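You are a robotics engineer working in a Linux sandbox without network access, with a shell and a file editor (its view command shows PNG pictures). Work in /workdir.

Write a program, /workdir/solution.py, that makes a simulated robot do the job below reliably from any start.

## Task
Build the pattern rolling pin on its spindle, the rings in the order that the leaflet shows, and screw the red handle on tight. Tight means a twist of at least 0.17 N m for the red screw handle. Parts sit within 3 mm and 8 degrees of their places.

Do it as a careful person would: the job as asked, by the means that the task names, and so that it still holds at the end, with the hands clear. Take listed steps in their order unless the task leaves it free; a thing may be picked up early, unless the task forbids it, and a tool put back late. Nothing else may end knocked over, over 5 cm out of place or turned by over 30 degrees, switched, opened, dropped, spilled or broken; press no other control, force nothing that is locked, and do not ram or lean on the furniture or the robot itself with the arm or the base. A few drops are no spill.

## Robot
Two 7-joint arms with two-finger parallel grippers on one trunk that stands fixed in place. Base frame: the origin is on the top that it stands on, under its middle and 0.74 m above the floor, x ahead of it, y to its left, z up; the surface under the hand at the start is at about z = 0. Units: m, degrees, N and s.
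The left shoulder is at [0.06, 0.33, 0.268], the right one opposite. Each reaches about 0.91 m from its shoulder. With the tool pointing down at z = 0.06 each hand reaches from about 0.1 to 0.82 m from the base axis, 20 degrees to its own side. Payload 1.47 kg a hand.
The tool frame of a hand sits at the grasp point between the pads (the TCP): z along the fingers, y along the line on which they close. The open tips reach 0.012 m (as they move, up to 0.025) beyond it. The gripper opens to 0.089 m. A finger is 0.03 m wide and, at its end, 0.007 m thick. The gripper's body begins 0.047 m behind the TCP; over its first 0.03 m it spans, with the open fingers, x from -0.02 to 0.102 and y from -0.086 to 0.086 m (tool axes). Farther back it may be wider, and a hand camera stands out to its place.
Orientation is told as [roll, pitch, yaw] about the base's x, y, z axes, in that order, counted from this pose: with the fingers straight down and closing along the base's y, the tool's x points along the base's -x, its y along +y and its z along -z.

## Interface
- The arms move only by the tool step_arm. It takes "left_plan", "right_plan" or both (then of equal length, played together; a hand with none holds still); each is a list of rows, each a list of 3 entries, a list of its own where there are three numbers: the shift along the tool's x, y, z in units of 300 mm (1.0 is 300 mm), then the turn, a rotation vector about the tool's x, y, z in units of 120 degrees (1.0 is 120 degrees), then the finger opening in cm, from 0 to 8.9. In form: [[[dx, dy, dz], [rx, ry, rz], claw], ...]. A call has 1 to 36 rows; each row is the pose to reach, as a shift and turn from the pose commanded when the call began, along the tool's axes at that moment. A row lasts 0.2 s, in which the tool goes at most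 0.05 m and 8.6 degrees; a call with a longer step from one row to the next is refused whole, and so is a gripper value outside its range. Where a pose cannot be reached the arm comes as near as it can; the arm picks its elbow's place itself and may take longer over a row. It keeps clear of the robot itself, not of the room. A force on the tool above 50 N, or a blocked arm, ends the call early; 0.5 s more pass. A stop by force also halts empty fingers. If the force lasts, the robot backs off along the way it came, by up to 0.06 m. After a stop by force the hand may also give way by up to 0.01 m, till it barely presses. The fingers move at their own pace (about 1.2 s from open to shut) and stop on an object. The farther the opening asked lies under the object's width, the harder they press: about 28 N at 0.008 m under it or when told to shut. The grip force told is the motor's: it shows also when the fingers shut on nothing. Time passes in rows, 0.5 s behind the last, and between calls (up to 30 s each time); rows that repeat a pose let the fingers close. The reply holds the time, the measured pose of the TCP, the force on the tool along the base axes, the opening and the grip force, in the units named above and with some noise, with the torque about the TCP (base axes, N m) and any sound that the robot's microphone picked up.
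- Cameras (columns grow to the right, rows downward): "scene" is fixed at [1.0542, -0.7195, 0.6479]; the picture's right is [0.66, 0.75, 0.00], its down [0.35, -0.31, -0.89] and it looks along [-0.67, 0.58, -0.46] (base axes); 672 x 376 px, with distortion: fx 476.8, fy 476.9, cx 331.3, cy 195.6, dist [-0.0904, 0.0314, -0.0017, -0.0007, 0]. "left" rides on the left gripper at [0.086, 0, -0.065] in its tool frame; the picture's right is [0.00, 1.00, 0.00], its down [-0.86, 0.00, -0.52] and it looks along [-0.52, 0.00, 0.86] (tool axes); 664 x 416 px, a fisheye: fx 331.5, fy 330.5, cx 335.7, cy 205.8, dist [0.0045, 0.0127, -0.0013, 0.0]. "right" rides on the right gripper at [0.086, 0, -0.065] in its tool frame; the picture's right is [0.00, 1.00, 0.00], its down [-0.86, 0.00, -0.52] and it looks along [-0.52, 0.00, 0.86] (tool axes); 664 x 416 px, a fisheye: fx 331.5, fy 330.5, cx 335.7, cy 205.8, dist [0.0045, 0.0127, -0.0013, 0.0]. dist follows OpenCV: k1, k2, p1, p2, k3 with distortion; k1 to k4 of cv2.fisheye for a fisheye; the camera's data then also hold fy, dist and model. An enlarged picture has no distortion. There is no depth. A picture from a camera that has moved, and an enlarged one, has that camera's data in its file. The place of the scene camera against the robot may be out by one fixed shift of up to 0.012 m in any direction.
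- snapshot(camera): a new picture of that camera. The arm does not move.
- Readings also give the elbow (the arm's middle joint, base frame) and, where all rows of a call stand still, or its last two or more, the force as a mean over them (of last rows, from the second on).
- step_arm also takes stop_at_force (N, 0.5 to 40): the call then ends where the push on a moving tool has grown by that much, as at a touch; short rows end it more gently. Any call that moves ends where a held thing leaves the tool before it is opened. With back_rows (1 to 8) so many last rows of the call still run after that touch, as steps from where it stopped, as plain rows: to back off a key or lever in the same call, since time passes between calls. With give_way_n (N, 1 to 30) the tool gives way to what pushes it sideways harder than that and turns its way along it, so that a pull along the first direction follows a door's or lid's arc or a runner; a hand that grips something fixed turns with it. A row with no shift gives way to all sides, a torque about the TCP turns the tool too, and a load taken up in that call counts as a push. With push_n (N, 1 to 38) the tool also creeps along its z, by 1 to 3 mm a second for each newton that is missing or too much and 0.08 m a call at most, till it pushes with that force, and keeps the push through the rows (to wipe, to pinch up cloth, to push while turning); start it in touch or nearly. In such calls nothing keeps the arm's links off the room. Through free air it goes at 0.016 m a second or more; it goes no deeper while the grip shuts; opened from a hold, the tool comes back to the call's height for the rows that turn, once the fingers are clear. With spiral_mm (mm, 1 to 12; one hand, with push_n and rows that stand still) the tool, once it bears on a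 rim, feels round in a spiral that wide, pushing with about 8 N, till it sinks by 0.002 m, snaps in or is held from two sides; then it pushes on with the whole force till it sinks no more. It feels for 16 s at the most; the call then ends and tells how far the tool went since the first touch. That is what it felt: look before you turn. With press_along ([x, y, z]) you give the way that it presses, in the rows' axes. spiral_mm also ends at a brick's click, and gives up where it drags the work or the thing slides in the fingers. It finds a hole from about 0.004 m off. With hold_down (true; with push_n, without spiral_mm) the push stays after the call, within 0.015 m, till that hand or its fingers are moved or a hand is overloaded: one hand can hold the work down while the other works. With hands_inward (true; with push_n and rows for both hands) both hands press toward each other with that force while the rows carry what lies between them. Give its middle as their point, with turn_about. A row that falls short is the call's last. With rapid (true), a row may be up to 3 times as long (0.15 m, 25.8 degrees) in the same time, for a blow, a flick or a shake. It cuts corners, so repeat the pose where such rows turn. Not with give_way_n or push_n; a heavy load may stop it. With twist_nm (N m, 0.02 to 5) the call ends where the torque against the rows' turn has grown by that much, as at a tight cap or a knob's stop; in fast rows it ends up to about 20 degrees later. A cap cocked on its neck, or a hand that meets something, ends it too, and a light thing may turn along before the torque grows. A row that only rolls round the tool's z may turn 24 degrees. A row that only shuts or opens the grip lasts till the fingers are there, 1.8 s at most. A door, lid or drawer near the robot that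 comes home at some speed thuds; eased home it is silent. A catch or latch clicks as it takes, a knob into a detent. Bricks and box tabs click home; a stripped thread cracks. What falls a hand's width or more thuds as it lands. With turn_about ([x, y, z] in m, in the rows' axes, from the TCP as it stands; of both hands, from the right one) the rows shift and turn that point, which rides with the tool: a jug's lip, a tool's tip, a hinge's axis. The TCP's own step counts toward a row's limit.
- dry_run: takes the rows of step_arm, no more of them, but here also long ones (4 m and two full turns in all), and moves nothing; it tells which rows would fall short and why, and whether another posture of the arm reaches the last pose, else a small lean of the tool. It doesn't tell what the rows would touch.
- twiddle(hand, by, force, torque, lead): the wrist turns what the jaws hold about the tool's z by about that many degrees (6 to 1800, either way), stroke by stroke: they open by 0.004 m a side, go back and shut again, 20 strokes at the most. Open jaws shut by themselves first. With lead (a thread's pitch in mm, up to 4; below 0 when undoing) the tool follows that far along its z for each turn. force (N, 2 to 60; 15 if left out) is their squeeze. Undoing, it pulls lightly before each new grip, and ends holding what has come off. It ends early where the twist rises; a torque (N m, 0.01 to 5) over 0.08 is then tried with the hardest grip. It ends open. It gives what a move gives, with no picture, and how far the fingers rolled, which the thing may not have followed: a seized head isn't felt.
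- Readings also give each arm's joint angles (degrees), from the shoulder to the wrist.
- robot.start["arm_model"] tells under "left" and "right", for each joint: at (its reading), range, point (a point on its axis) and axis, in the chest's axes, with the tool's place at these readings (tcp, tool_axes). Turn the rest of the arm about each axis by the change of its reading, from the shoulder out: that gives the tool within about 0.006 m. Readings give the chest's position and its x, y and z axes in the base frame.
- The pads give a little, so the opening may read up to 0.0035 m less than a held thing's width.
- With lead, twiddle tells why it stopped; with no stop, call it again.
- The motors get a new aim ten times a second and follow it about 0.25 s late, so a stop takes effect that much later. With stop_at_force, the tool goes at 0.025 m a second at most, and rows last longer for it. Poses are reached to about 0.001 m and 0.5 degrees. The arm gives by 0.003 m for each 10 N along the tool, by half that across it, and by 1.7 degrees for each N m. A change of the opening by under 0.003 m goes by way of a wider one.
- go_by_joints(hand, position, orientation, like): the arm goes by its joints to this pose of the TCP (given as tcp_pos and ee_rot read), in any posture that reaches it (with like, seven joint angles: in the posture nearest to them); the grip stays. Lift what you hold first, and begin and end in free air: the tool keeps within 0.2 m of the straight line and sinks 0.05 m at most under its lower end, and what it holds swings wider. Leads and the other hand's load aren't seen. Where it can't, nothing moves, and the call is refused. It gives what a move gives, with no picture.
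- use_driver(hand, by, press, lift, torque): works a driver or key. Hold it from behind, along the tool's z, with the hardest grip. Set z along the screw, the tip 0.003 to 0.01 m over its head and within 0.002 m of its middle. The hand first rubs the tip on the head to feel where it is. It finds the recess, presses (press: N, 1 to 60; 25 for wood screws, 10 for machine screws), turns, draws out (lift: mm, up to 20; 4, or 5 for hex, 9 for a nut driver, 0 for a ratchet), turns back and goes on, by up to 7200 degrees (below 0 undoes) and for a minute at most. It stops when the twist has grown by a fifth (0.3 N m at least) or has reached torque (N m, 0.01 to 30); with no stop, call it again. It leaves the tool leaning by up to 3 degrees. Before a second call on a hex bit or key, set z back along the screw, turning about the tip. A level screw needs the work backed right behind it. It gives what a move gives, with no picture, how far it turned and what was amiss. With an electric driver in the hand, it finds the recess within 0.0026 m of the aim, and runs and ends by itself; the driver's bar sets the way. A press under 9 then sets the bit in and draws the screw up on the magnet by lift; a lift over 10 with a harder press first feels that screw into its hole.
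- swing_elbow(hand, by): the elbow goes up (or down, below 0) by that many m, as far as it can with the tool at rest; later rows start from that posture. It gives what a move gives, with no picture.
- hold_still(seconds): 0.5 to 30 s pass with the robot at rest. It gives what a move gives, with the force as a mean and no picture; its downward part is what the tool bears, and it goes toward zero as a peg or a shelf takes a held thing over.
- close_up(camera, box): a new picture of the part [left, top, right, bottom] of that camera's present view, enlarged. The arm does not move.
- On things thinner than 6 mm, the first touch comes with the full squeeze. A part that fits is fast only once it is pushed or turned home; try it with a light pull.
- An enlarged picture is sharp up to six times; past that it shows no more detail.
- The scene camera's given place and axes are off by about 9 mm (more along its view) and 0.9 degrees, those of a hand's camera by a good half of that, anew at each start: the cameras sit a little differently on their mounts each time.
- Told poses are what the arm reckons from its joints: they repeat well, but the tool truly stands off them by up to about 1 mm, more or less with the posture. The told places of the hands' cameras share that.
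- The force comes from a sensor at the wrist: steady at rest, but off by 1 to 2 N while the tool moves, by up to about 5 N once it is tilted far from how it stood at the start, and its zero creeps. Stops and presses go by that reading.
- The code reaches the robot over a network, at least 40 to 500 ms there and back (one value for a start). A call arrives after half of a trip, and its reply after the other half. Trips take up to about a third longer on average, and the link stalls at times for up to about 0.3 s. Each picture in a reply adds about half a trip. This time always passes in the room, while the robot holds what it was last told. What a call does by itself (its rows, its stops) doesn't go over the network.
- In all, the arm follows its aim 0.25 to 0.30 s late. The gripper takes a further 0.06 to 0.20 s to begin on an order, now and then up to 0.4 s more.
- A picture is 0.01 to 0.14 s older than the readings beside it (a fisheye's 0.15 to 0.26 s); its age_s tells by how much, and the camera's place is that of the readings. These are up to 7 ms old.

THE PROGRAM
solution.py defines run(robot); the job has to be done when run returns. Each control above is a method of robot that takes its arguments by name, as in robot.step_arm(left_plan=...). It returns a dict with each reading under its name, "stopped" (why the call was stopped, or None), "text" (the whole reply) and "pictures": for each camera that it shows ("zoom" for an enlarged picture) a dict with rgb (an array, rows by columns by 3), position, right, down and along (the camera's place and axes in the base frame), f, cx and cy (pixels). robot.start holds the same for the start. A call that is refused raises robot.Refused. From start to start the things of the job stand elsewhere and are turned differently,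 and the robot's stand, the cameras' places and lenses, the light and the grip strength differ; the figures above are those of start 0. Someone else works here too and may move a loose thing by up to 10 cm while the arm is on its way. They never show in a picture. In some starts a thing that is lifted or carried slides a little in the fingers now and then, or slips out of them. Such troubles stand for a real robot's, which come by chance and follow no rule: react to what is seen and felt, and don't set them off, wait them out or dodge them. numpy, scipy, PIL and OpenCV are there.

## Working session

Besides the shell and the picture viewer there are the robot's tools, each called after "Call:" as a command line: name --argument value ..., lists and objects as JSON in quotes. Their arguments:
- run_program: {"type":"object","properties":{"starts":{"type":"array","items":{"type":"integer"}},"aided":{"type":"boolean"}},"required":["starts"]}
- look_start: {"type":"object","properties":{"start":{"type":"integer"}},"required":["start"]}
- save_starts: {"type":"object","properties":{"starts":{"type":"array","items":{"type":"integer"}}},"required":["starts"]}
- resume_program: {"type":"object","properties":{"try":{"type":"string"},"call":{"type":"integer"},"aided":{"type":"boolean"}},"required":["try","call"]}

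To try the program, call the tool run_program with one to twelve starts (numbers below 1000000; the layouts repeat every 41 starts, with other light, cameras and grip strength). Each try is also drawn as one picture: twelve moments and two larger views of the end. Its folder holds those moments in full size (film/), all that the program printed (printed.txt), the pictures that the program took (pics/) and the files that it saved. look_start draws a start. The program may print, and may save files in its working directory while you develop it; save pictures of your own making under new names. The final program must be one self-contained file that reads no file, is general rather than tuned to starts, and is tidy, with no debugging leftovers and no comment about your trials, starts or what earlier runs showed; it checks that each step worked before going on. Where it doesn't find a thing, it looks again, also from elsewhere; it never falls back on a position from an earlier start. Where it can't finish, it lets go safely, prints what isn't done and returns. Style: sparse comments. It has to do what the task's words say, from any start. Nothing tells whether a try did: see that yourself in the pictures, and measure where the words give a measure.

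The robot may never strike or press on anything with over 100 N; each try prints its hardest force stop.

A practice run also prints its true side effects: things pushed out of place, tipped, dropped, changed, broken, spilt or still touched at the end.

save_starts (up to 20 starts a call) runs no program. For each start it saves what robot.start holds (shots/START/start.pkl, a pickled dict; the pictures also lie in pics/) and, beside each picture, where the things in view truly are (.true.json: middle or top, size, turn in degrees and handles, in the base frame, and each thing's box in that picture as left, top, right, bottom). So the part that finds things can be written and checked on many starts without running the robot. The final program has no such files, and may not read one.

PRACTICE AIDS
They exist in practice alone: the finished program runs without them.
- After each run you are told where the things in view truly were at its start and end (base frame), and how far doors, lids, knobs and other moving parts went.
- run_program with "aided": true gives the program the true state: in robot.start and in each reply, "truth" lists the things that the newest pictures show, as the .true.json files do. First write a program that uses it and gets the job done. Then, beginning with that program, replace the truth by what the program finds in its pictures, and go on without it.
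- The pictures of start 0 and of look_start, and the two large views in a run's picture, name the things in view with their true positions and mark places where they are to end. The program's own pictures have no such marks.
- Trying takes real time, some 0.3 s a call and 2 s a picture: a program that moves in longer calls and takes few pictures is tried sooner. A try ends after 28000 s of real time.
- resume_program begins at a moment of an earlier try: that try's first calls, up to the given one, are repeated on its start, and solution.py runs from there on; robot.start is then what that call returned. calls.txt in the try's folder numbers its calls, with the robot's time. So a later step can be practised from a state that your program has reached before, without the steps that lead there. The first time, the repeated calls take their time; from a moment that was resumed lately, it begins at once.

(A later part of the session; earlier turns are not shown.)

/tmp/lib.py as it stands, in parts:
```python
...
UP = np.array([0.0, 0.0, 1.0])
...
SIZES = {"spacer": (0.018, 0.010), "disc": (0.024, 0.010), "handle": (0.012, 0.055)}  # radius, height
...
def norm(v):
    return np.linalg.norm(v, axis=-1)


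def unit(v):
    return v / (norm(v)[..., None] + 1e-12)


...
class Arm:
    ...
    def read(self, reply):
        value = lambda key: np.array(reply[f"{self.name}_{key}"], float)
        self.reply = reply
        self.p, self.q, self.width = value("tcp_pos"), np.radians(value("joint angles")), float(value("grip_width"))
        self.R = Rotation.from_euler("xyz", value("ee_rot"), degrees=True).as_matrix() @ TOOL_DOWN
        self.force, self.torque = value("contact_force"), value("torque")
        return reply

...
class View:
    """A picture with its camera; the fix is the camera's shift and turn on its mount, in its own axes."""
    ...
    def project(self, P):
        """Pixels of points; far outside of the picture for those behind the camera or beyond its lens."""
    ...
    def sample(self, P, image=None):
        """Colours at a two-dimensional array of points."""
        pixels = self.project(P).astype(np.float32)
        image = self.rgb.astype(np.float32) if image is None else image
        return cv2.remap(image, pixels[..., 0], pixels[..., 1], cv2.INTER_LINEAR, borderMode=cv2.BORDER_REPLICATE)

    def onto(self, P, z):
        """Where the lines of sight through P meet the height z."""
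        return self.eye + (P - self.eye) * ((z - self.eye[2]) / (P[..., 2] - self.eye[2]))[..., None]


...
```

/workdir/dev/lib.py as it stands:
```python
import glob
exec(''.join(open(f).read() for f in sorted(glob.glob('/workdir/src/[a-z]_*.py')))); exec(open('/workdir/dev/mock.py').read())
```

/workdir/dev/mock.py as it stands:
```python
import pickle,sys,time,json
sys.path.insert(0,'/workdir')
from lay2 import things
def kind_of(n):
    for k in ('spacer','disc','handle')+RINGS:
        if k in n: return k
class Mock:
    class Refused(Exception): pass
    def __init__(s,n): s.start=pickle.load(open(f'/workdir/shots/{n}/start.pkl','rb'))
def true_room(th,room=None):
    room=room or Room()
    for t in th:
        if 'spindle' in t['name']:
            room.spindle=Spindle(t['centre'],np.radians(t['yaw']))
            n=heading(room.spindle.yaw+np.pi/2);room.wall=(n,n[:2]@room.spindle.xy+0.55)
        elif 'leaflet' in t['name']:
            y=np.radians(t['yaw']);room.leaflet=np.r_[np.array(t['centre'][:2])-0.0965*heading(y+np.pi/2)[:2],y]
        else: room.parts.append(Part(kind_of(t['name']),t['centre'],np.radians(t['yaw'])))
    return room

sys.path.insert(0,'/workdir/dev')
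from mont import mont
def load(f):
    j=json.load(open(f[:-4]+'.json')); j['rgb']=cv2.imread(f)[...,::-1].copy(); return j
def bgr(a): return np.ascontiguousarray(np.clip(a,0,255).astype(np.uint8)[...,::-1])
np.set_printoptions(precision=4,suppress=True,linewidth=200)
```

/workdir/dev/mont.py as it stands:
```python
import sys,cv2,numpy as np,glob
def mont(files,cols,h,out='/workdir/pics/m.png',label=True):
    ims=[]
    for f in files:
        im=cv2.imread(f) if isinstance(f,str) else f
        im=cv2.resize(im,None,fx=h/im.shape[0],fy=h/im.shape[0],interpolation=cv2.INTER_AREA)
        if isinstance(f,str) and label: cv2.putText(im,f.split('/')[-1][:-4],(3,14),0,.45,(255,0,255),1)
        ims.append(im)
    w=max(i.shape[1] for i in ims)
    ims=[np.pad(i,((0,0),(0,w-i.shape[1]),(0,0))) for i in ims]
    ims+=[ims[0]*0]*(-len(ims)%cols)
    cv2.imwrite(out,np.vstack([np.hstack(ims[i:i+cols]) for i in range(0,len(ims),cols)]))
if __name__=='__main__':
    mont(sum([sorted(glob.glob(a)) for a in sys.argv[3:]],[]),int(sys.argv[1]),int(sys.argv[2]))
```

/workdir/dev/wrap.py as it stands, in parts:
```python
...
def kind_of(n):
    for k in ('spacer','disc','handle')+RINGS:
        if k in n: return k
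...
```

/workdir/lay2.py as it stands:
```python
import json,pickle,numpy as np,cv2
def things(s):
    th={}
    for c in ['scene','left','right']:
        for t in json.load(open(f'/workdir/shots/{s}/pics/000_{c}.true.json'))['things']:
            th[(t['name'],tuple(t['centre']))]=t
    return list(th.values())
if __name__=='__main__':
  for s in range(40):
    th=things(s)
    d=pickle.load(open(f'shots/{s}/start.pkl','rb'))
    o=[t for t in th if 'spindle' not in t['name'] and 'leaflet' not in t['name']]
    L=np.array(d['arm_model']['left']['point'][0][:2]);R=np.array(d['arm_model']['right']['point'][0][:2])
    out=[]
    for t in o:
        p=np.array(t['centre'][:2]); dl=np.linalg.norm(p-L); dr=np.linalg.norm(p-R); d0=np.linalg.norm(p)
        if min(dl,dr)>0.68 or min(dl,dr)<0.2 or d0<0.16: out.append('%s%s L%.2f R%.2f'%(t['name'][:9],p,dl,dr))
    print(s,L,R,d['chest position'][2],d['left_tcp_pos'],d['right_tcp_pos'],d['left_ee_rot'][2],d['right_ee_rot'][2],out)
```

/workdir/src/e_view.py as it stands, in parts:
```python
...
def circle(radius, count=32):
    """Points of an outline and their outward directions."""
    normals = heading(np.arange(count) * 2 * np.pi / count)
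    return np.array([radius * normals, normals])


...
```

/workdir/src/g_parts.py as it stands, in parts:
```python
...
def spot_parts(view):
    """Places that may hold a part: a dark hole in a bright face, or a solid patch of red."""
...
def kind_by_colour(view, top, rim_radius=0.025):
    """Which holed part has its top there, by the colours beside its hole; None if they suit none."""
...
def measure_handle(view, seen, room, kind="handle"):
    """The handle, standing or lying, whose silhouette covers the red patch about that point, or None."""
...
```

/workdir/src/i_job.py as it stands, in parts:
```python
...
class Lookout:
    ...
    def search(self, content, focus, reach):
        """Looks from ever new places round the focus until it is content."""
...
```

Call:
run_program --starts '[10,11,37,5]' --aided true

```text
start 10: the program ran to its end; ended at 196 s after 154 calls; force stops 0; side effects: none; picture: runs/015_start10/film.png
truly, at the start (base frame, m): green leaf ring middle [0.425, 0.079, 0.009], turned -100.0 degrees; white spacer middle [0.391, 0.347, 0.005], turned -55.0 degrees; yellow dot ring middle [0.407, 0.229, 0.009], turned -167.0 degrees; white spacer middle [0.011, 0.09, 0.005], turned 26.0 degrees; red diamond ring middle [0.109, 0.184, 0.009], turned 74.0 degrees; white spacer middle [0.284, 0.32, 0.005], turned 30.0 degrees; blue stripe ring middle [0.284, 0.405, 0.009], turned -133.0 degrees; white spacer middle [0.239, 0.043, 0.005], turned 103.0 degrees; brown cross ring middle [0.224, -0.107, 0.009], turned -133.0 degrees; wooden end disc middle [0.103, 0.097, 0.005], turned 116.0 degrees; red screw handle middle [0.45, 0.0, 0.028], turned -57.0 degrees; pin leaflet middle [0.605, -0.053, 0.133],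 turned -83.0 degrees; square spindle middle [0.23, 0.2, 0.123], turned -90.0 degrees
truly, at the end (base frame, m): green leaf ring middle [0.23, 0.2, 0.086], turned -89.0 degrees; white spacer middle [0.391, 0.347, 0.005], turned -55.0 degrees; yellow dot ring middle [0.23, 0.2, 0.114], turned 180.0 degrees; white spacer middle [0.011, 0.09, 0.005], turned 26.0 degrees; red diamond ring middle [0.041, 0.19, 0.009], turned 52.0 degrees; white spacer middle [0.23, 0.2, 0.128], turned 0.0 degrees; blue stripe ring middle [0.284, 0.405, 0.009], turned -133.0 degrees; white spacer middle [0.23, 0.2, 0.1], turned 90.0 degrees; brown cross ring middle [0.224, -0.107, 0.009], turned -133.0 degrees; wooden end disc middle [0.103, 0.097, 0.005], turned 116.0 degrees; red screw handle middle [0.45, 0.0, 0.028], turned -57.0 degrees; square spindle middle [0.23, 0.2, 0.123], turned -90.0 degrees
The leaflet's order: green, spacer, yellow, spacer, red, spacer, blue, spacer, brown, disc, handle
The red part: there is no free way for the right arm.
The red part: there is no free way for the right arm.
The red part: there is no free way for the right arm.
The red part: there is no free way for the left arm.
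The red part: there is no free way for the left arm.
The red part: there is no free way for the left arm.
The red part: there is no free way for the right arm.
The red part: there is no free way for the right arm.
The red part: there is no free way for the right arm.
The red part: there is no free way for the right arm.
The red part: there is no free way for the right arm.
The red part: there is no free way for the right arm.
Not done: the red part could not be fitted. Not fitted: red, blue, brown, spacer, spacer, disc, handle.

start 11: the program ran to its end; ended at 343 s after 251 calls; force stops 0; side effects: none; picture: runs/015_start11/film.png
truly, at the start (base frame, m): green leaf ring middle [0.387, 0.14, 0.009], turned 100.0 degrees; white spacer middle [0.499, -0.199, 0.005], turned -37.0 degrees; yellow dot ring middle [0.386, -0.097, 0.009], turned 12.0 degrees; white spacer middle [0.634, -0.06, 0.005], turned 143.0 degrees; red diamond ring middle [0.677, 0.154, 0.009], turned -125.0 degrees; white spacer middle [0.193, -0.094, 0.005], turned -130.0 degrees; blue stripe ring middle [0.27, -0.247, 0.009], turned 67.0 degrees; white spacer middle [0.539, -0.272, 0.005], turned 147.0 degrees; brown cross ring middle [0.47, 0.139, 0.009], turned -74.0 degrees; wooden end disc middle [0.833, -0.014, 0.005], turned 168.0 degrees; red screw handle middle [0.731, -0.026, 0.028], turned -110.0 degrees; square spindle middle [0.5, -0.07, 0.123], turned 0.0 degrees
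truly, at the end (base frame, m): green leaf ring middle [0.5, -0.07, 0.086], turned 90.0 degrees; yellow dot ring middle [0.499, -0.07, 0.114], turned 0.0 degrees; white spacer middle [0.5, -0.07, 0.183], turned 179.0 degrees; red diamond ring middle [0.5, -0.07, 0.142], turned -90.0 degrees; blue stripe ring middle [0.5, -0.07, 0.169], turned 90.0 degrees; brown cross ring middle [0.47, 0.139, 0.009], turned -74.0 degrees; wooden end disc middle [0.833, -0.014, 0.005], turned 168.0 degrees; red screw handle middle [0.731, -0.026, 0.028], turned -110.0 degrees; pin leaflet middle [0.748, 0.332, 0.133], turned 1.0 degrees
The leaflet's order: green, spacer, yellow, spacer, red, spacer, blue, spacer, brown, disc, handle
Not done: no spacer part is to be seen. Not fitted: brown, spacer, disc, handle.

start 37: the program ran to its end; ended at 638 s after 374 calls; force stops 0; side effects: none; picture: runs/015_start37/film.png
truly, at the start (base frame, m): green leaf ring middle [0.259, -0.272, 0.009], turned 78.0 degrees; white spacer middle [0.224, -0.096, 0.005], turned 117.0 degrees; yellow dot ring middle [0.377, -0.223, 0.009], turned 9.0 degrees; white spacer middle [0.479, -0.15, 0.005], turned 53.0 degrees; red diamond ring middle [0.309, 0.111, 0.009], turned 156.0 degrees; white spacer middle [0.174, 0.056, 0.005], turned 85.0 degrees; blue stripe ring middle [0.218, 0.148, 0.009], turned 88.0 degrees; white spacer middle [0.578, -0.064, 0.005], turned 87.0 degrees; brown cross ring middle [0.273, -0.013, 0.009], turned -138.0 degrees; wooden end disc middle [0.504, -0.06, 0.005], turned 97.0 degrees; red screw handle middle [0.445, 0.04, 0.028], turned -147.0 degrees; square spindle middle [0.4, -0.07, 0.123], turned 0.0 degrees; pin leaflet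 middle [0.553, 0.33, 0.133], turned -3.0 degrees
truly, at the end (base frame, m): green leaf ring middle [0.4, -0.07, 0.086], turned -90.0 degrees; white spacer middle [0.4, -0.07, 0.128], turned 89.0 degrees; yellow dot ring middle [0.4, -0.07, 0.114], turned -1.0 degrees; white spacer middle [0.4, -0.07, 0.156], turned 90.0 degrees; red diamond ring middle [0.4, -0.07, 0.142], turned 91.0 degrees; white spacer middle [0.4, -0.07, 0.1], turned 88.0 degrees; blue stripe ring middle [0.4, -0.07, 0.17], turned 89.0 degrees; white spacer middle [0.4, -0.07, 0.184], turned 89.0 degrees; brown cross ring middle [0.4, -0.07, 0.198], turned 179.0 degrees; wooden end disc middle [0.4, -0.07, 0.212], turned 89.0 degrees; red screw handle middle [0.4, -0.07, 0.244], turned 146.0 degrees; square spindle middle [0.4, -0.07, 0.123], turned -1.0 degrees
The leaflet's order: green, spacer, yellow, spacer, red, spacer, blue, spacer, brown, disc, handle
The brown part: it slipped out of the fingers.
The handle: it is no longer where it was.
The handle: it has tipped in the fingers.
The handle: it is no longer where it was.
The handle: the right arm falls short.
The handle: the right arm falls short.
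The handle: it is no longer where it was.
The handle: the right arm falls short.
The handle: the right arm falls short.
The handle: it is no longer where it was.
The rolling pin is built and its handle is tight.

start 5: the program ran to its end; ended at 527 s after 302 calls; force stops 0; side effects: none; picture: runs/015_start5/film.png
truly, at the start (base frame, m): green leaf ring middle [0.193, -0.102, 0.009], turned 156.0 degrees; white spacer middle [0.509, -0.046, 0.005], turned 174.0 degrees; yellow dot ring middle [0.641, -0.159, 0.009], turned 104.0 degrees; white spacer middle [0.347, 0.056, 0.005], turned 97.0 degrees; red diamond ring middle [0.587, 0.099, 0.009], turned -53.0 degrees; white spacer middle [0.337, -0.154, 0.005], turned -119.0 degrees; blue stripe ring middle [0.488, 0.057, 0.009], turned -3.0 degrees; white spacer middle [0.696, -0.074, 0.005], turned -40.0 degrees; brown cross ring middle [0.439, 0.156, 0.009], turned -132.0 degrees; wooden end disc middle [0.115, 0.016, 0.005], turned -178.0 degrees; red screw handle middle [0.544, -0.146, 0.028], turned -10.0 degrees; square spindle middle [0.4, -0.07, 0.123], turned 0.0 degrees; pin leaflet middle [0.572, 0.336, 0.133], turned 2.0 degrees
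truly, at the end (base frame, m): green leaf ring middle [0.4, -0.07, 0.086], turned 179.0 degrees; white spacer middle [0.4, -0.07, 0.128], turned 180.0 degrees; yellow dot ring middle [0.4, -0.07, 0.114], turned 90.0 degrees; white spacer middle [0.4, -0.07, 0.184], turned 88.0 degrees; red diamond ring middle [0.401, -0.07, 0.142], turned -91.0 degrees; white spacer middle [0.4, -0.07, 0.1], turned -91.0 degrees; blue stripe ring middle [0.4, -0.07, 0.17], turned -3.0 degrees; white spacer middle [0.4, -0.07, 0.156], turned -1.0 degrees; brown cross ring middle [0.4, -0.07, 0.198], turned -92.0 degrees; wooden end disc middle [0.4, -0.07, 0.212], turned 87.0 degrees; red screw handle middle [0.4, -0.07, 0.244], turned -40.0 degrees; square spindle middle [0.4, -0.07, 0.123], turned -1.0 degrees
The leaflet's order: green, spacer, yellow, spacer, red, spacer, blue, spacer, brown, disc, handle
The green part: it is no longer where it was.
The spacer part: it slipped out of the fingers.
The disc part: it slipped out of the fingers.
The handle: it is no longer where it was.
The rolling pin is built and its handle is tight.
```

```bash
cd /workdir; cat > dev/tr.sh <<'E'
#!/bin/sh
# trouble context: tr.sh run [before] [after]
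grep -v "like off" /workdir/runs/$1/dev.txt | sed -e 's/ fix \[.*//' -e "s/the force on the tool changed by as much.*/force/" -e 's/truetilt 0//' | cut -c1-170 | grep -B${2:-2} -A${3:-1} -E "TROUBLE|REFUSED|None"
E
chmod +x dev/tr.sh; dev/tr.sh 015_start37; echo ======; dev/tr.sh 015_start5; echo =====; grep -c . runs/015_start11/dev.txt; dev/tr.sh 015_start11 4 3
```

```text
#37 32s GRASP right green [ 0.2572 -0.272 ] cost 3.4 [-1.  0.] 0.0 [ 98. -25. -67. 154. 145. -42.  63.]
#44 41s observe right [ 0.26 -0.27  0.08] seen 3 known 11 worst 1.3 spacer
#50 50s REFUSED go_by_joints it found no way there; nothing moved [ 70. -21. -33. 134.  72.   9.  45.]
#56 57s hold green moved [ 0.3  0.8 -0. ] [-0.  -0.  -0.8] err [ 1.  -1.  -0.2] yaw -0.7 
--
#198 256s observe right [ 0.27 -0.01  0.08] seen 1 known 3 worst 0.8 brown
#203 266s    go_by_joints {'stopped': 'stopped (right hand): the held thing left the tool; the commanded pose is now the measured one', 'stopped (right hand)': 'the held 
#203 266s offer TROUBLE it slipped out of the fingers
#203 266s thread TROUBLE it slipped out of the fingers
#207 270s stack brown None
#211 276s park left [  0. -25.   0.  78.  -0. 128. -90.]
--
#251 325s GRASP right handle [0.4479 0.0186] cost 1.1 [191.   0.] 0.0 [ 45.  18.  -4. 115.   2.  47.  30.]
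#256 330s observe right [0.45 0.02 0.11] seen 1 known 1 worst 0.6 handle
#256 330s grasp TROUBLE it is no longer where it was
#256 330s GRASP right handle [0.445  0.0396] cost 1.0 [211.   0.] 0.0 [ 30.  21.  15. 111.  -7.  48.  18.]
--
#268 344s hold handle moved [-7.  -0.5 -6. ] [-0.   4.8  0. ] err [-7.5  1.1  8.9] yaw -0.3 
#270 347s    step_arm {'stopped': "stopped in row 2 (right hand): force
#272 348s check_hold TROUBLE it has tipped in the fingers
#272 348s lower_on_tip TROUBLE it has tipped in the fingers
#277 357s    step_arm {'stopped': "stopped in row 7 (right hand): force
#279 359s set down [ 0.4 -0.2]
#283 364s stack handle None
#283 364s GRASP right handle [ 0.4 -0.2] cost 0.3 [530.   0.] 0.0 [ 16.  -9.   5. 148.   1.  40.  30.]
#288 369s observe right [ 0.4  -0.2   0.11] seen 1 known 1 worst 0.6 handle
#288 369s grasp TROUBLE it is no longer where it was
#288 369s GRASP right handle [ 0.39   -0.1987] cost 0.5 [171.   0.] 0.0 [ 33. -10. -11. 150.  -3.  40.  33.]
#292 372s observe right [ 0.39 -0.2   0.11] seen 1 known 1 worst 0.6 handle
#300 384s hold handle moved [  2.5   0.5 -10.7] [ 0.  12.5 -0. ] err [ 2.6 -0.8 11.1] yaw 0.5 
#301 385s lower_on_tip TROUBLE the right arm falls short
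#307 394s    step_arm {'stopped': "stopped in row 7 (right hand): force
#309 397s set down [0.39 0.06]
#313 400s stack handle None
#313 400s GRASP right handle [0.39 0.06] cost 0.9 [200.   0.] 0.0 [ 49.  17.   1. 117.  -0.  46.  30.]
#318 407s observe right [0.39 0.06 0.11] seen 1 known 1 worst 1.0 handle
#318 407s grasp TROUBLE it is no longer where it was
#318 407s GRASP right handle [0.3792 0.0569] cost 0.7 [200.   0.] 0.0 [ 51.  15.  -0. 119.   0.  46.  30.]
#322 409s observe right [0.38 0.06 0.11] seen 1 known 1 worst 0.9 handle
#330 420s hold handle moved [ 2.6  1.  -9.8] [ 0.  13.1 -0. ] err [ 2.4 -0.7  9.8] yaw 0.9 
#331 422s lower_on_tip TROUBLE the right arm falls short
#336 429s    step_arm {'stopped': "stopped in row 7 (right hand): force
#338 432s set down [0.39 0.06]
#342 436s stack handle None
#342 436s GRASP right handle [0.39 0.06] cost 0.9 [200.   0.] 0.0 [ 49.  17.   1. 117.  -0.  46.  30.]
#347 442s observe right [0.39 0.06 0.11] seen 1 known 1 worst 0.6 handle
#347 442s grasp TROUBLE it is no longer where it was
#347 442s GRASP right handle [0.3792 0.0572] cost 0.7 [199.   0.] 0.0 [ 56.  15.  -5. 119.   2.  46.  30.]
======
#34 31s GRASP right green [ 0.1974 -0.1009] cost 0.9 [146.   0.] 0.0 [ 58. -25.   1. 168.   1.  37.  93.]
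#41 38s observe right [ 0.2  -0.1   0.08] seen 3 known 10 worst 138.0 disc
#41 38s grasp TROUBLE it is no longer where it was
#46 42s observe right [0.18 0.   0.46] seen 4 known 11 worst 1.9 spacer
--
#70 74s observe right [0.35 0.06 0.09] seen 2 known 10 worst 1.4 brown
#76 84s    go_by_joints {'stopped': 'stopped (right hand): the held thing left the tool; the commanded pose is now the measured one', 'heard': 'thud', 'stopped (right han
#76 84s offer TROUBLE it slipped out of the fingers
#76 84s thread TROUBLE it slipped out of the fingers
#78 86s stack spacer None
#78 86s GRASP right spacer [ 0.3381 -0.1539] cost 1.0 [100.   0.] 0.0 [ 58. -13. -28. 156. -10.  36. 120.]
--
#241 307s observe right [0.12 0.02 0.09] seen 1 known 2 worst 1.0 disc
#247 316s    go_by_joints {'stopped': 'stopped (right hand): the held thing left the tool; the commanded pose is now the measured one', 'stopped (right hand)': 'the held 
#247 316s set_down TROUBLE it slipped out of the fingers
#253 321s observe right [ 0.26 -0.1   0.46] seen 1 known 2 worst 2.2 disc
--
#271 345s GRASP right handle [ 0.5373 -0.1464] cost 0.6 [-4.  0.] 0.0 [  14.   17.    8.  117.   -3.   46. -153.]
#276 350s observe right [ 0.54 -0.15  0.11] seen 1 known 1 worst 1.4 handle
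#276 350s grasp TROUBLE it is no longer where it was
#276 350s GRASP right handle [ 0.5453 -0.1459] cost 0.6 [-10.   0.] 0.0 [  24.   18.   -3.  115.    1.   47. -150.]
=====
66
#189 258s GRASP right spacer [ 0.6353 -0.0601] cost 1.5 [252.   0.] 0.0 [ 12.  42.  18.  82. -14.  58. -39.]
#194 264s observe right [ 0.63 -0.06  0.09] seen 2 known 4 worst 1.7 handle
#202 275s hold spacer moved [-1.2  0.   0. ] [-0.   0.  -2.3] err [ 0.9 -0.3 -0.2] yaw 0.7 
#204 280s lowered to 0.1783 level 0.1785 [ 0.5001 -0.0701]
#207 283s stack spacer None
#210 286s observe right [ 0.42 -0.1   0.46] seen 3 known 3 worst 2.1 disc
#214 290s observe right [ 0.5  -0.2   0.46] seen 1 known 3 worst 0.5 brown
#218 296s observe right [ 0.26 -0.4   0.46] seen 1 known 3 worst 1.8 handle
```

```bash
cd /workdir && tail -n +37 /tmp/dry.txt | uniq -c | sed 's/^ *1 //' | grep -v -E "^  calls .* cpu [0-9]$|^  r .* c[0-2]\.. t(15|30) s0 " | awk '{printf "%s%s", (/^[0-9]+ (right|left)/ ? "\n" : " |"), $0}' | tr -s ' ' | cut -c1-420
```

```text
6 right [ 0.5 -0.07]
7 right [ 0.5 -0.07] | r red [ 0.85 -0.07] c3.1 t30 s0 q5/6 [ 0. 36.] | l spacer [0.82 0.1 ] c2.8 t30 s0 q5/6 [-3. 29.]
8 right [ 0.4 -0.07]
9 right [ 0.4 -0.07]
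10 right [0.23 0.2 ] | l spacer [0.39 0.35] c0.6 t0 s0 q5/6 [-5. 36.] | l blue [0.28 0.4 ] c1.6 t0 s0 q5/6 [-1. 41.] | r spacer [0.01 0.09] c3.3 t30 s0 q5/6 [20. 69.] |The spacer part: there is no free way for the left arm. | r spacer [0.01 0.09] c3.3 t30 s0 q5/6 [20. 69.] |The spacer part: there is no free way for the left arm. | r spacer [0.01 0.09] c3.3 t30 s0 q5/6 [20. 69.] | 3 The spacer part: there is no free w
11 right [ 0.5 -0.07] | l red [0.68 0.15] c1.6 t0 s0 q5/6 [-0. 57.] | r disc [ 0.83 -0.01] c4.7 t30 s0 q5/6 [ 4. 42.] | calls 230 cpu 10
12 right [ 0.4 -0.07]
13 right [ 0.5 -0.07] | r blue [ 0.2 -0.19] c3.4 t0 s0.0 q5/6 [-143. -43.]
14 right [ 0.5 -0.07] | l spacer [0.64 0.12] c1.4 t0 s0 q5/6 [-1. 54.] | calls 220 cpu 10
15 right [ 0.5 -0.07]
16 right [ 0.4 -0.07]
17 right [ 0.4 -0.07] | r spacer [ 0.21 -0.27] c3.6 t0 s0.0 q5/6 [151. -41.] | r spacer [ 0.1 -0.16] c4.1 t0 s0.0 q5/6 [-153. -40.]
18 right [ 0.4 -0.07]
19 right [ 0.4 -0.07]
20 right [0.23 0.2 ] | l spacer [0.17 0.51] c2.8 t0 s0 q5/6 [-46. 59.] | l blue [0.32 0.46] c1.0 t0 s0 q5/6 [-0. 36.] | l spacer [0.32 0.36] c1.2 t0 s0 q5/6 [-1. 38.] | calls 272 cpu 12
21 right [ 0.4 -0.07] | 12 The green part: the right arm falls short. | STUCK the green part could not be fitted
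22 right [ 0.4 -0.07] | 7 The blue part: the right arm falls short. | calls 234 cpu 11
23 right [0.23 0.05] | r spacer [ 0.17 -0.24] c3.8 t0 s0.0 q5/6 [156. -40.] | r handle [ 0.24 -0.27] c3.3 t0 s0.0 q5/6 [151. -46.]
24 right [0.23 0.05] | r yellow [ 0.18 -0.25] c3.8 t0 s0.0 q5/6 [157. -39.] | r spacer [0.17 0.38] c3.2 t30 s0 q5/6 [21. 48.]
25 right [0.23 0.15] | 7 The green part: the right arm falls short. | r spacer [ 0.13 -0.16] c4.0 t0 s0.0 q5/6 [147. -42.] | l spacer [0.32 0.42] c1.1 t0 s0 q5/6 [-1. 37.] | calls 279 cpu 13
26 right [ 0.5 -0.07]
27 right [ 0.4 -0.07] | r spacer [ 0.15 -0.18] c3.6 t0 s0.0 q5/6 [153. -40.]
28 right [0.23 0.05] | r red [ 0.05 -0.21] c4.3 t0 s0.0 q5/6 [161. -39.]
29 right [ 0.4 -0.07]
30 right [0.23 0.15] | l spacer [0.47 0.32] c0.7 t0 s0 q5/6 [ 0. 37.] | l brown [0.12 0.23] c3.0 t30 s0 q5/6 [ 1. 72.] | 6 The brown part: there is no free way for the right arm. | calls 357 cpu 16
31 right [ 0.4 -0.07] | l red [0.61 0.18] c1.1 t0 s0 q5/6 [-1. 49.] | r blue [ 0.22 -0.25] c3.5 t0 s0.0 q5/6 [153. -39.]
32 right [ 0.4 -0.07]
33 right [ 0.5 -0.07]
34 right [0.23 0.15] | r red [ 0.11 -0.17] c3.6 t0 s0.0 q5/6 [153. -39.] | l spacer [0.1 0.43] c4.1 t30 s0 q5/6 [-39. 91.] | r disc [0.19 0.48] c3.8 t30 s0 q5/6 [ 1. 35.]
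35 right [ 0.4 -0.07]
36 right [ 0.4 -0.07]
37 right [ 0.4 -0.07] | r green [ 0.26 -0.27] c3.0 t0 s0.0 q5/6 [-54. 66.]
38 right [0.18 0.05] | r red [ 0.05 -0.17] c4.2 t0 s0.0 q5/6 [155. -39.] | 12 The spacer part: no hand can get at it. | STUCK the spacer part could not be fitted | calls 123 cpu 14
39 right [ 0.4 -0.07] | r spacer [ 0.14 -0.16] c3.9 t0 s0.0 q5/6 [-152. -40.]
```

```bash
cd /workdir && dev/tr.sh 015_start10 3 0 | head -24; python3 - <<'E'
exec(open('dev/lib.py').read())
def pic(run,n):
    L=pickle.load(open(f'runs/{run}/log.pkl','rb'))
    want=list(L[n][2]['pictures'].values())[0]
    for f in sorted(glob.glob(f'runs/{run}/pics/*.json')):
        if f.endswith('true.json'): continue
        j=json.load(open(f))
        if np.allclose(j['position'],want['position'],atol=1e-4) and abs(j['f']-want['f'])<.05 and abs(j['cx']-want['cx'])<.05: return load(f[:-5]+'.png')
out=[cv2.resize(bgr(pic(r,n)['rgb']),(420,420)) for r,n in [('015_start11',207),('015_start37',268),('015_start37',300),('014_start0',245)]]
cv2.imwrite('pics/m.png',np.hstack(out))
E
cat >> dev/mock.py <<'E'
_LOGS={}
def runlog(run):
    if run not in _LOGS: _LOGS[run]=pickle.load(open(f'/workdir/runs/{run}/log.pkl','rb'))
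    return _LOGS[run]
_IDX={}
def pic(run,n):
    want=list(runlog(run)[n][2]['pictures'].values())[0]
    if run not in _IDX: _IDX[run]=[(f,json.load(open(f))) for f in sorted(glob.glob(f'/workdir/runs/{run}/pics/*.json')) if not f.endswith('true.json')]
    c=[(abs(int(f.split('/')[-1].split('_')[0])-n),f) for f,j in _IDX[run] if np.allclose(j['position'],want['position'],atol=1e-4) and abs(j['f']-want['f'])<.05 and abs(j['cx']-want['cx'])<.05]
    return load(min(c)[1][:-5]+'.png')
def fix_at(run,n,hand='right'):
    import re
    fix=np.zeros(6)
    for l in open(f'/workdir/runs/{run}/dev.txt'):
        m=re.match(r'#(\d+) \S+ observe '+hand+r'.* fix \[(.*)\]',l)
        if m and int(m[1])<=n: fix=np.array(m[2].split(),float)/1000
    return fix
E
```

```text
#122 146s park left [111. -26. -52.  61. -28. 132.  27.]
#128 152s observe right [0.11 0.19 0.08] seen 3 known 7 worst 2.1 red
#134 162s park left [ 68. -27. -52.  60. -30. 133.  28.]
#134 162s offer TROUBLE there is no free way for the right arm
#134 162s thread TROUBLE there is no free way for the right arm
--
#140 173s    step_arm {'stopped': "stopped in row 7 (right hand): force
#142 176s set down [0.04 0.19]
#145 181s park left [ 82. -27. -52.  61. -29. 133.  28.]
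#145 181s look_at_stack TROUBLE there is no free way for the right arm
#145 181s look_at_stack TROUBLE there is no free way for the right arm
#152 189s stack red None
#152 189s GRASP right red [0.04 0.19] cost 1.5 [390.   0.] 0.0 [  82.   21.   11.  116.   -5.   44. -114.]
#152 189s park TROUBLE there is no free way for the left arm
#152 189s grasp TROUBLE there is no free way for the left arm
#152 189s GRASP right red [0.04 0.19] cost 1.5 [390.   0.] 0.0 [  82.   21.   11.  116.   -5.   44. -114.]
#152 189s park TROUBLE there is no free way for the left arm
#152 189s grasp TROUBLE there is no free way for the left arm
#152 189s GRASP right red [0.04 0.19] cost 1.5 [390.   0.] 0.0 [  82.   21.   11.  116.   -5.   44. -114.]
#152 189s park TROUBLE there is no free way for the left arm
#152 189s grasp TROUBLE there is no free way for the left arm
#152 189s GRASP right red [0.04 0.19] cost 1.5 [390.   0.] 0.0 [  82.   21.   11.  116.   -5.   44. -114.]
#154 196s park left [110. -26. -52.  61. -28. 132.  27.]
#154 196s grasp TROUBLE there is no free way for the right arm
```

View /workdir/pics/m.png

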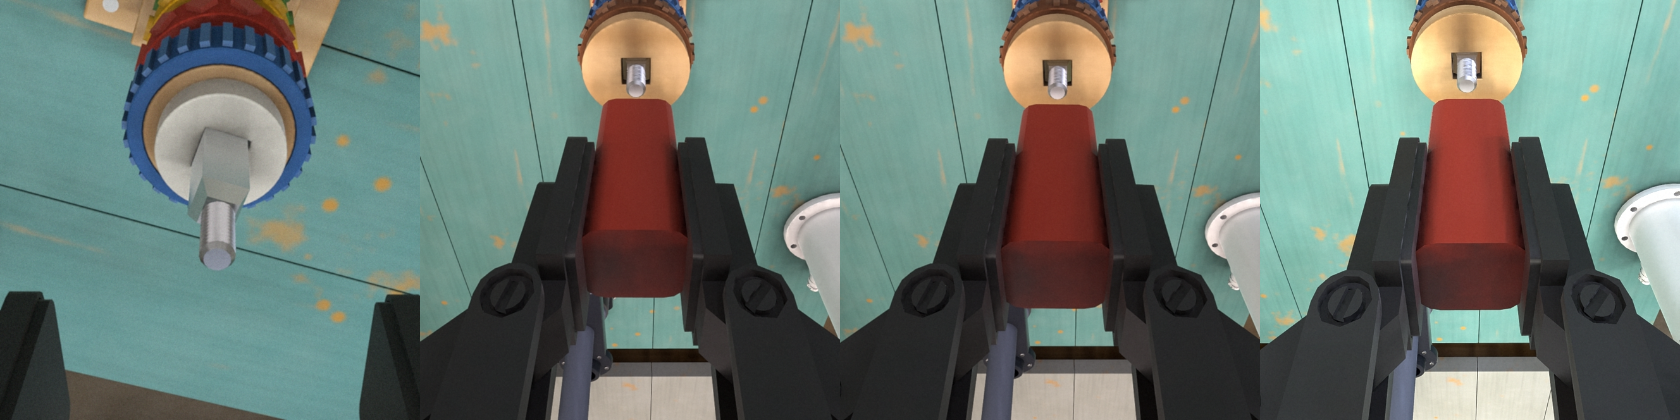

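```bash
cd /workdir && cat > dev/holds.py <<'E'
import re,sys,glob,numpy as np
for run in sys.argv[1:]:
  for f in sorted(glob.glob(f'/workdir/runs/{run}*/dev.txt')):
    for l in open(f):
        m=re.search(r'hold (\w+) moved \[(.*?)\] \[(.*?)\] err \[(.*?)\] yaw (\S+) truetilt (\S+)',l)
        if m:
            a,b,c=(np.array(m[i].split(),float) for i in (2,3,4))
            if abs(a).max()>2.2 or abs(b).max()>3.5 or abs(c).max()>1.8 or abs(float(m[5]))>2.5 or float(m[6])>1: print(f.split('/')[3],l.strip())
E
python3 dev/holds.py 012 014 015; python3 - <<'E'
exec(open('dev/lib.py').read())
L=runlog('015_start37')
for n in (268,272,300,330):
    t=[t for t in L[n][2]['truth'] if 'handle' in t['name']][0]; print(n,t['centre'],t['tilt'],t['yaw'],L[n-1][2]['right_tcp_pos'],L[n-1][2]['right_ee_rot'])
import re
for run in ('012_start0','014_start0','015_start10','015_start11','015_start37','015_start5'):
    for l in open(f'runs/{run}/dev.txt'):
        m=re.match(r'#(\d+) \S+ stack (\w+) ',l)
        if m and m[2]!='handle':
            n=int(m[1]); r=runlog(run)[n][2]
            if 'zoom' not in r['pictures']: continue
            v=View(pic(run,n),fix_at(run,n)); sp=[t for t in things(int(run.split('start')[1])) if 'spindle' in t['name']][0]['centre']
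            on=[t for t in r['truth'] if norm(np.array(t['centre'][:2])-sp[:2])<.005 and 'spindle' not in t['name']]
            if not on: continue
            t=max(on,key=lambda t:t['centre'][2]);k=kind_of(t['name']); top=np.array(t['centre'])+SIZES[k][1]/2*UP
            away=circle(1)[1]; away=away[away@unit((top-v.eye)*[1,1,0])>-0.2]
            face,core,rim=(np.median(v.sample(top+r*away),0) for r in (0.0135,0.0198,0.0227))
            if k in('spacer','disc') or kind_by_colour(v,top,.0227)!=k: print(run[4:],n,k,kind_by_colour(v,top,.0227),face.round(),core.round(),rim.round(),'b/r %.2f'%(face[2]/face[0]))
E
```

```text
015_start10 #94 108s hold yellow moved [-0.5  1.   0. ] [-0.   0.  -1.7] err [ 0.2  2.  -0.2] yaw 1.3 truetilt 0
015_start11 #85 105s hold yellow moved [-0.2  0.2  0. ] [0.  0.  4.8] err [ 0.5 -0.4 -0.4] yaw -0.2 truetilt 0
015_start37 #268 344s hold handle moved [-7.  -0.5 -6. ] [-0.   4.8  0. ] err [-7.5  1.1  8.9] yaw -0.3 truetilt 0
015_start37 #300 384s hold handle moved [  2.5   0.5 -10.7] [ 0.  12.5 -0. ] err [ 2.6 -0.8 11.1] yaw 0.5 truetilt 0
015_start37 #330 420s hold handle moved [ 2.6  1.  -9.8] [ 0.  13.1 -0. ] err [ 2.4 -0.7  9.8] yaw 0.9 truetilt 0
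268 [0.4, -0.071, 0.287] 0 180.0 [0.3993, -0.0704, 0.3092] [0.2, 0.4, 179.7]
272 [0.406, -0.071, 0.267] 5 180.0 [0.4077, -0.0711, 0.2884] [0.3, -4.6, 179.7]
300 [0.4, -0.07, 0.289] 0 179.0 [0.3994, -0.0703, 0.3084] [0.0, 0.0, 179.5]
330 [0.4, -0.07, 0.289] 0 179.0 [0.3997, -0.0699, 0.3074] [0.0, -0.1, 179.6]
start0 74 spacer spacer [218. 209. 203.] [105. 130.  83.] [ 96. 129.  86.] b/r 0.93
start0 111 spacer spacer [190. 176. 161.] [173. 145.  70.] [137. 155. 113.] b/r 0.85
start0 148 spacer spacer [205. 188. 176.] [163.  57.  45.] [142. 126. 119.] b/r 0.86
start0 192 spacer spacer [200. 186. 173.] [ 61.  93. 133.] [ 98. 122. 131.] b/r 0.87
start0 231 disc disc [162. 120.  87.] [166. 121.  81.] [165. 120.  84.] b/r 0.54
start10 81 spacer spacer [169. 156. 143.] [64. 89. 43.] [ 93. 109.  78.] b/r 0.85
start10 119 spacer spacer [158. 151. 134.] [148. 110.  26.] [119. 121.  99.] b/r 0.85
start10 152 spacer spacer [209. 194. 178.] [213. 162. 120.] [168. 153.  77.] b/r 0.86
start11 72 spacer spacer [210. 194. 183.] [ 93. 122.  67.] [ 96. 131.  78.] b/r 0.87
start11 108 spacer spacer [206. 189. 176.] [199. 142.  35.] [151. 152. 118.] b/r 0.86
start11 169 spacer spacer [208. 192. 177.] [171.  86.  75.] [122. 135. 126.] b/r 0.85
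start11 207 spacer disc [180. 167. 154.] [ 78. 108. 135.] [113. 146. 140.] b/r 0.85
start37 79 spacer spacer [227. 212. 197.] [123. 134.  86.] [100. 137.  82.] b/r 0.87
start37 116 spacer spacer [220. 202. 190.] [196. 150.  50.] [177. 154.  91.] b/r 0.87
start37 154 spacer spacer [197. 182. 170.] [159.  61.  49.] [126. 123. 115.] b/r 0.86
start37 193 spacer spacer [200. 185. 172.] [ 62.  95. 131.] [100. 122. 126.] b/r 0.86
start37 207 spacer spacer [239. 221. 207.] [ 70. 106. 154.] [ 93. 112. 159.] b/r 0.87
start37 251 disc disc [186. 142. 102.] [182. 137.  93.] [182. 134.  91.] b/r 0.55
start5 96 spacer spacer [212. 195. 181.] [106. 133.  83.] [101. 137.  89.] b/r 0.85
start5 134 spacer spacer [223. 202. 189.] [199. 151.  39.] [130. 149. 125.] b/r 0.85
start5 173 spacer spacer [206. 188. 176.] [163.  62.  52.] [125. 132. 126.] b/r 0.86
start5 215 spacer spacer [213. 194. 182.] [ 60.  91. 129.] [108. 140. 143.] b/r 0.85
start5 271 disc disc [191. 148. 102.] [191. 145.  97.] [195. 147. 101.] b/r 0.53
```

```bash
cd /workdir && cat > /tmp/h1.py <<'E'
exec(open('dev/lib.py').read())
out=[]
for run in sys.argv[1:]:
    s=int(run.split('start')[1]); room=true_room(things(s)); L=runlog(run)
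    for n,(name,kw,r) in L.items():
        if name!='snapshot' or kw['camera']!='right': continue
        t=[t for t in r['truth'] if 'handle' in t['name']]
        if not t or t[0]['centre'][2]>.05: continue
        v=View(pic(run,n),fix_at(run,9999)); c=np.array(t[0]['centre'])
        for pt in spot_parts(v)[1]:
            if norm(pt-v.onto(c,.014))<.05:
                p=measure_handle(v,pt,room)
                if p is not None and (norm(p.middle-c)>.003 or p.lying):
                    print(run,n,((p.middle-c)*1000).round(1),p.lying,'dist %.2f'%norm(c-v.eye),'h %.2f'%v.eye[2],v.project(c).round())
                    u=v.project(c).astype(int); im=np.pad(bgr(v.rgb),((40,40),(40,40),(0,0)))[u[1]:u[1]+80,u[0]:u[0]+80]
                    out.append(cv2.resize(im,(240,240),interpolation=cv2.INTER_CUBIC))
while len(out)%6: out.append(out[0]*0)
if out: cv2.imwrite('pics/m.png',np.vstack([np.hstack(out[i:i+6]) for i in range(0,len(out),6)]))
E
python3 /tmp/h1.py 012_start0 015_start10 015_start11 015_start37 015_start5
```

```text
012_start0 20 [ 17.    4.5 -16. ] True dist 0.46 h 0.37 [397. 256.]
012_start0 210 [ 15.4  13.6 -16. ] True dist 0.78 h 0.54 [601. 215.]
015_start10 24 [ 17.2  -6.6 -16. ] True dist 0.54 h 0.37 [204. 288.]
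015_start10 37 [  8.6 -15.1 -16. ] True dist 0.49 h 0.37 [547. 201.]
015_start11 21 [ 4.1 -0.  -0.5] False dist 0.52 h 0.38 [366. 295.]
015_start11 217 [ 21.2  12.8 -16. ] True dist 0.79 h 0.55 [624. 127.]
015_start11 230 [  6.4  22.  -16. ] True dist 0.76 h 0.55 [163. 315.]
015_start5 19 [ 3.1 -1.1 -0.5] False dist 0.46 h 0.39 [280. 245.]
```

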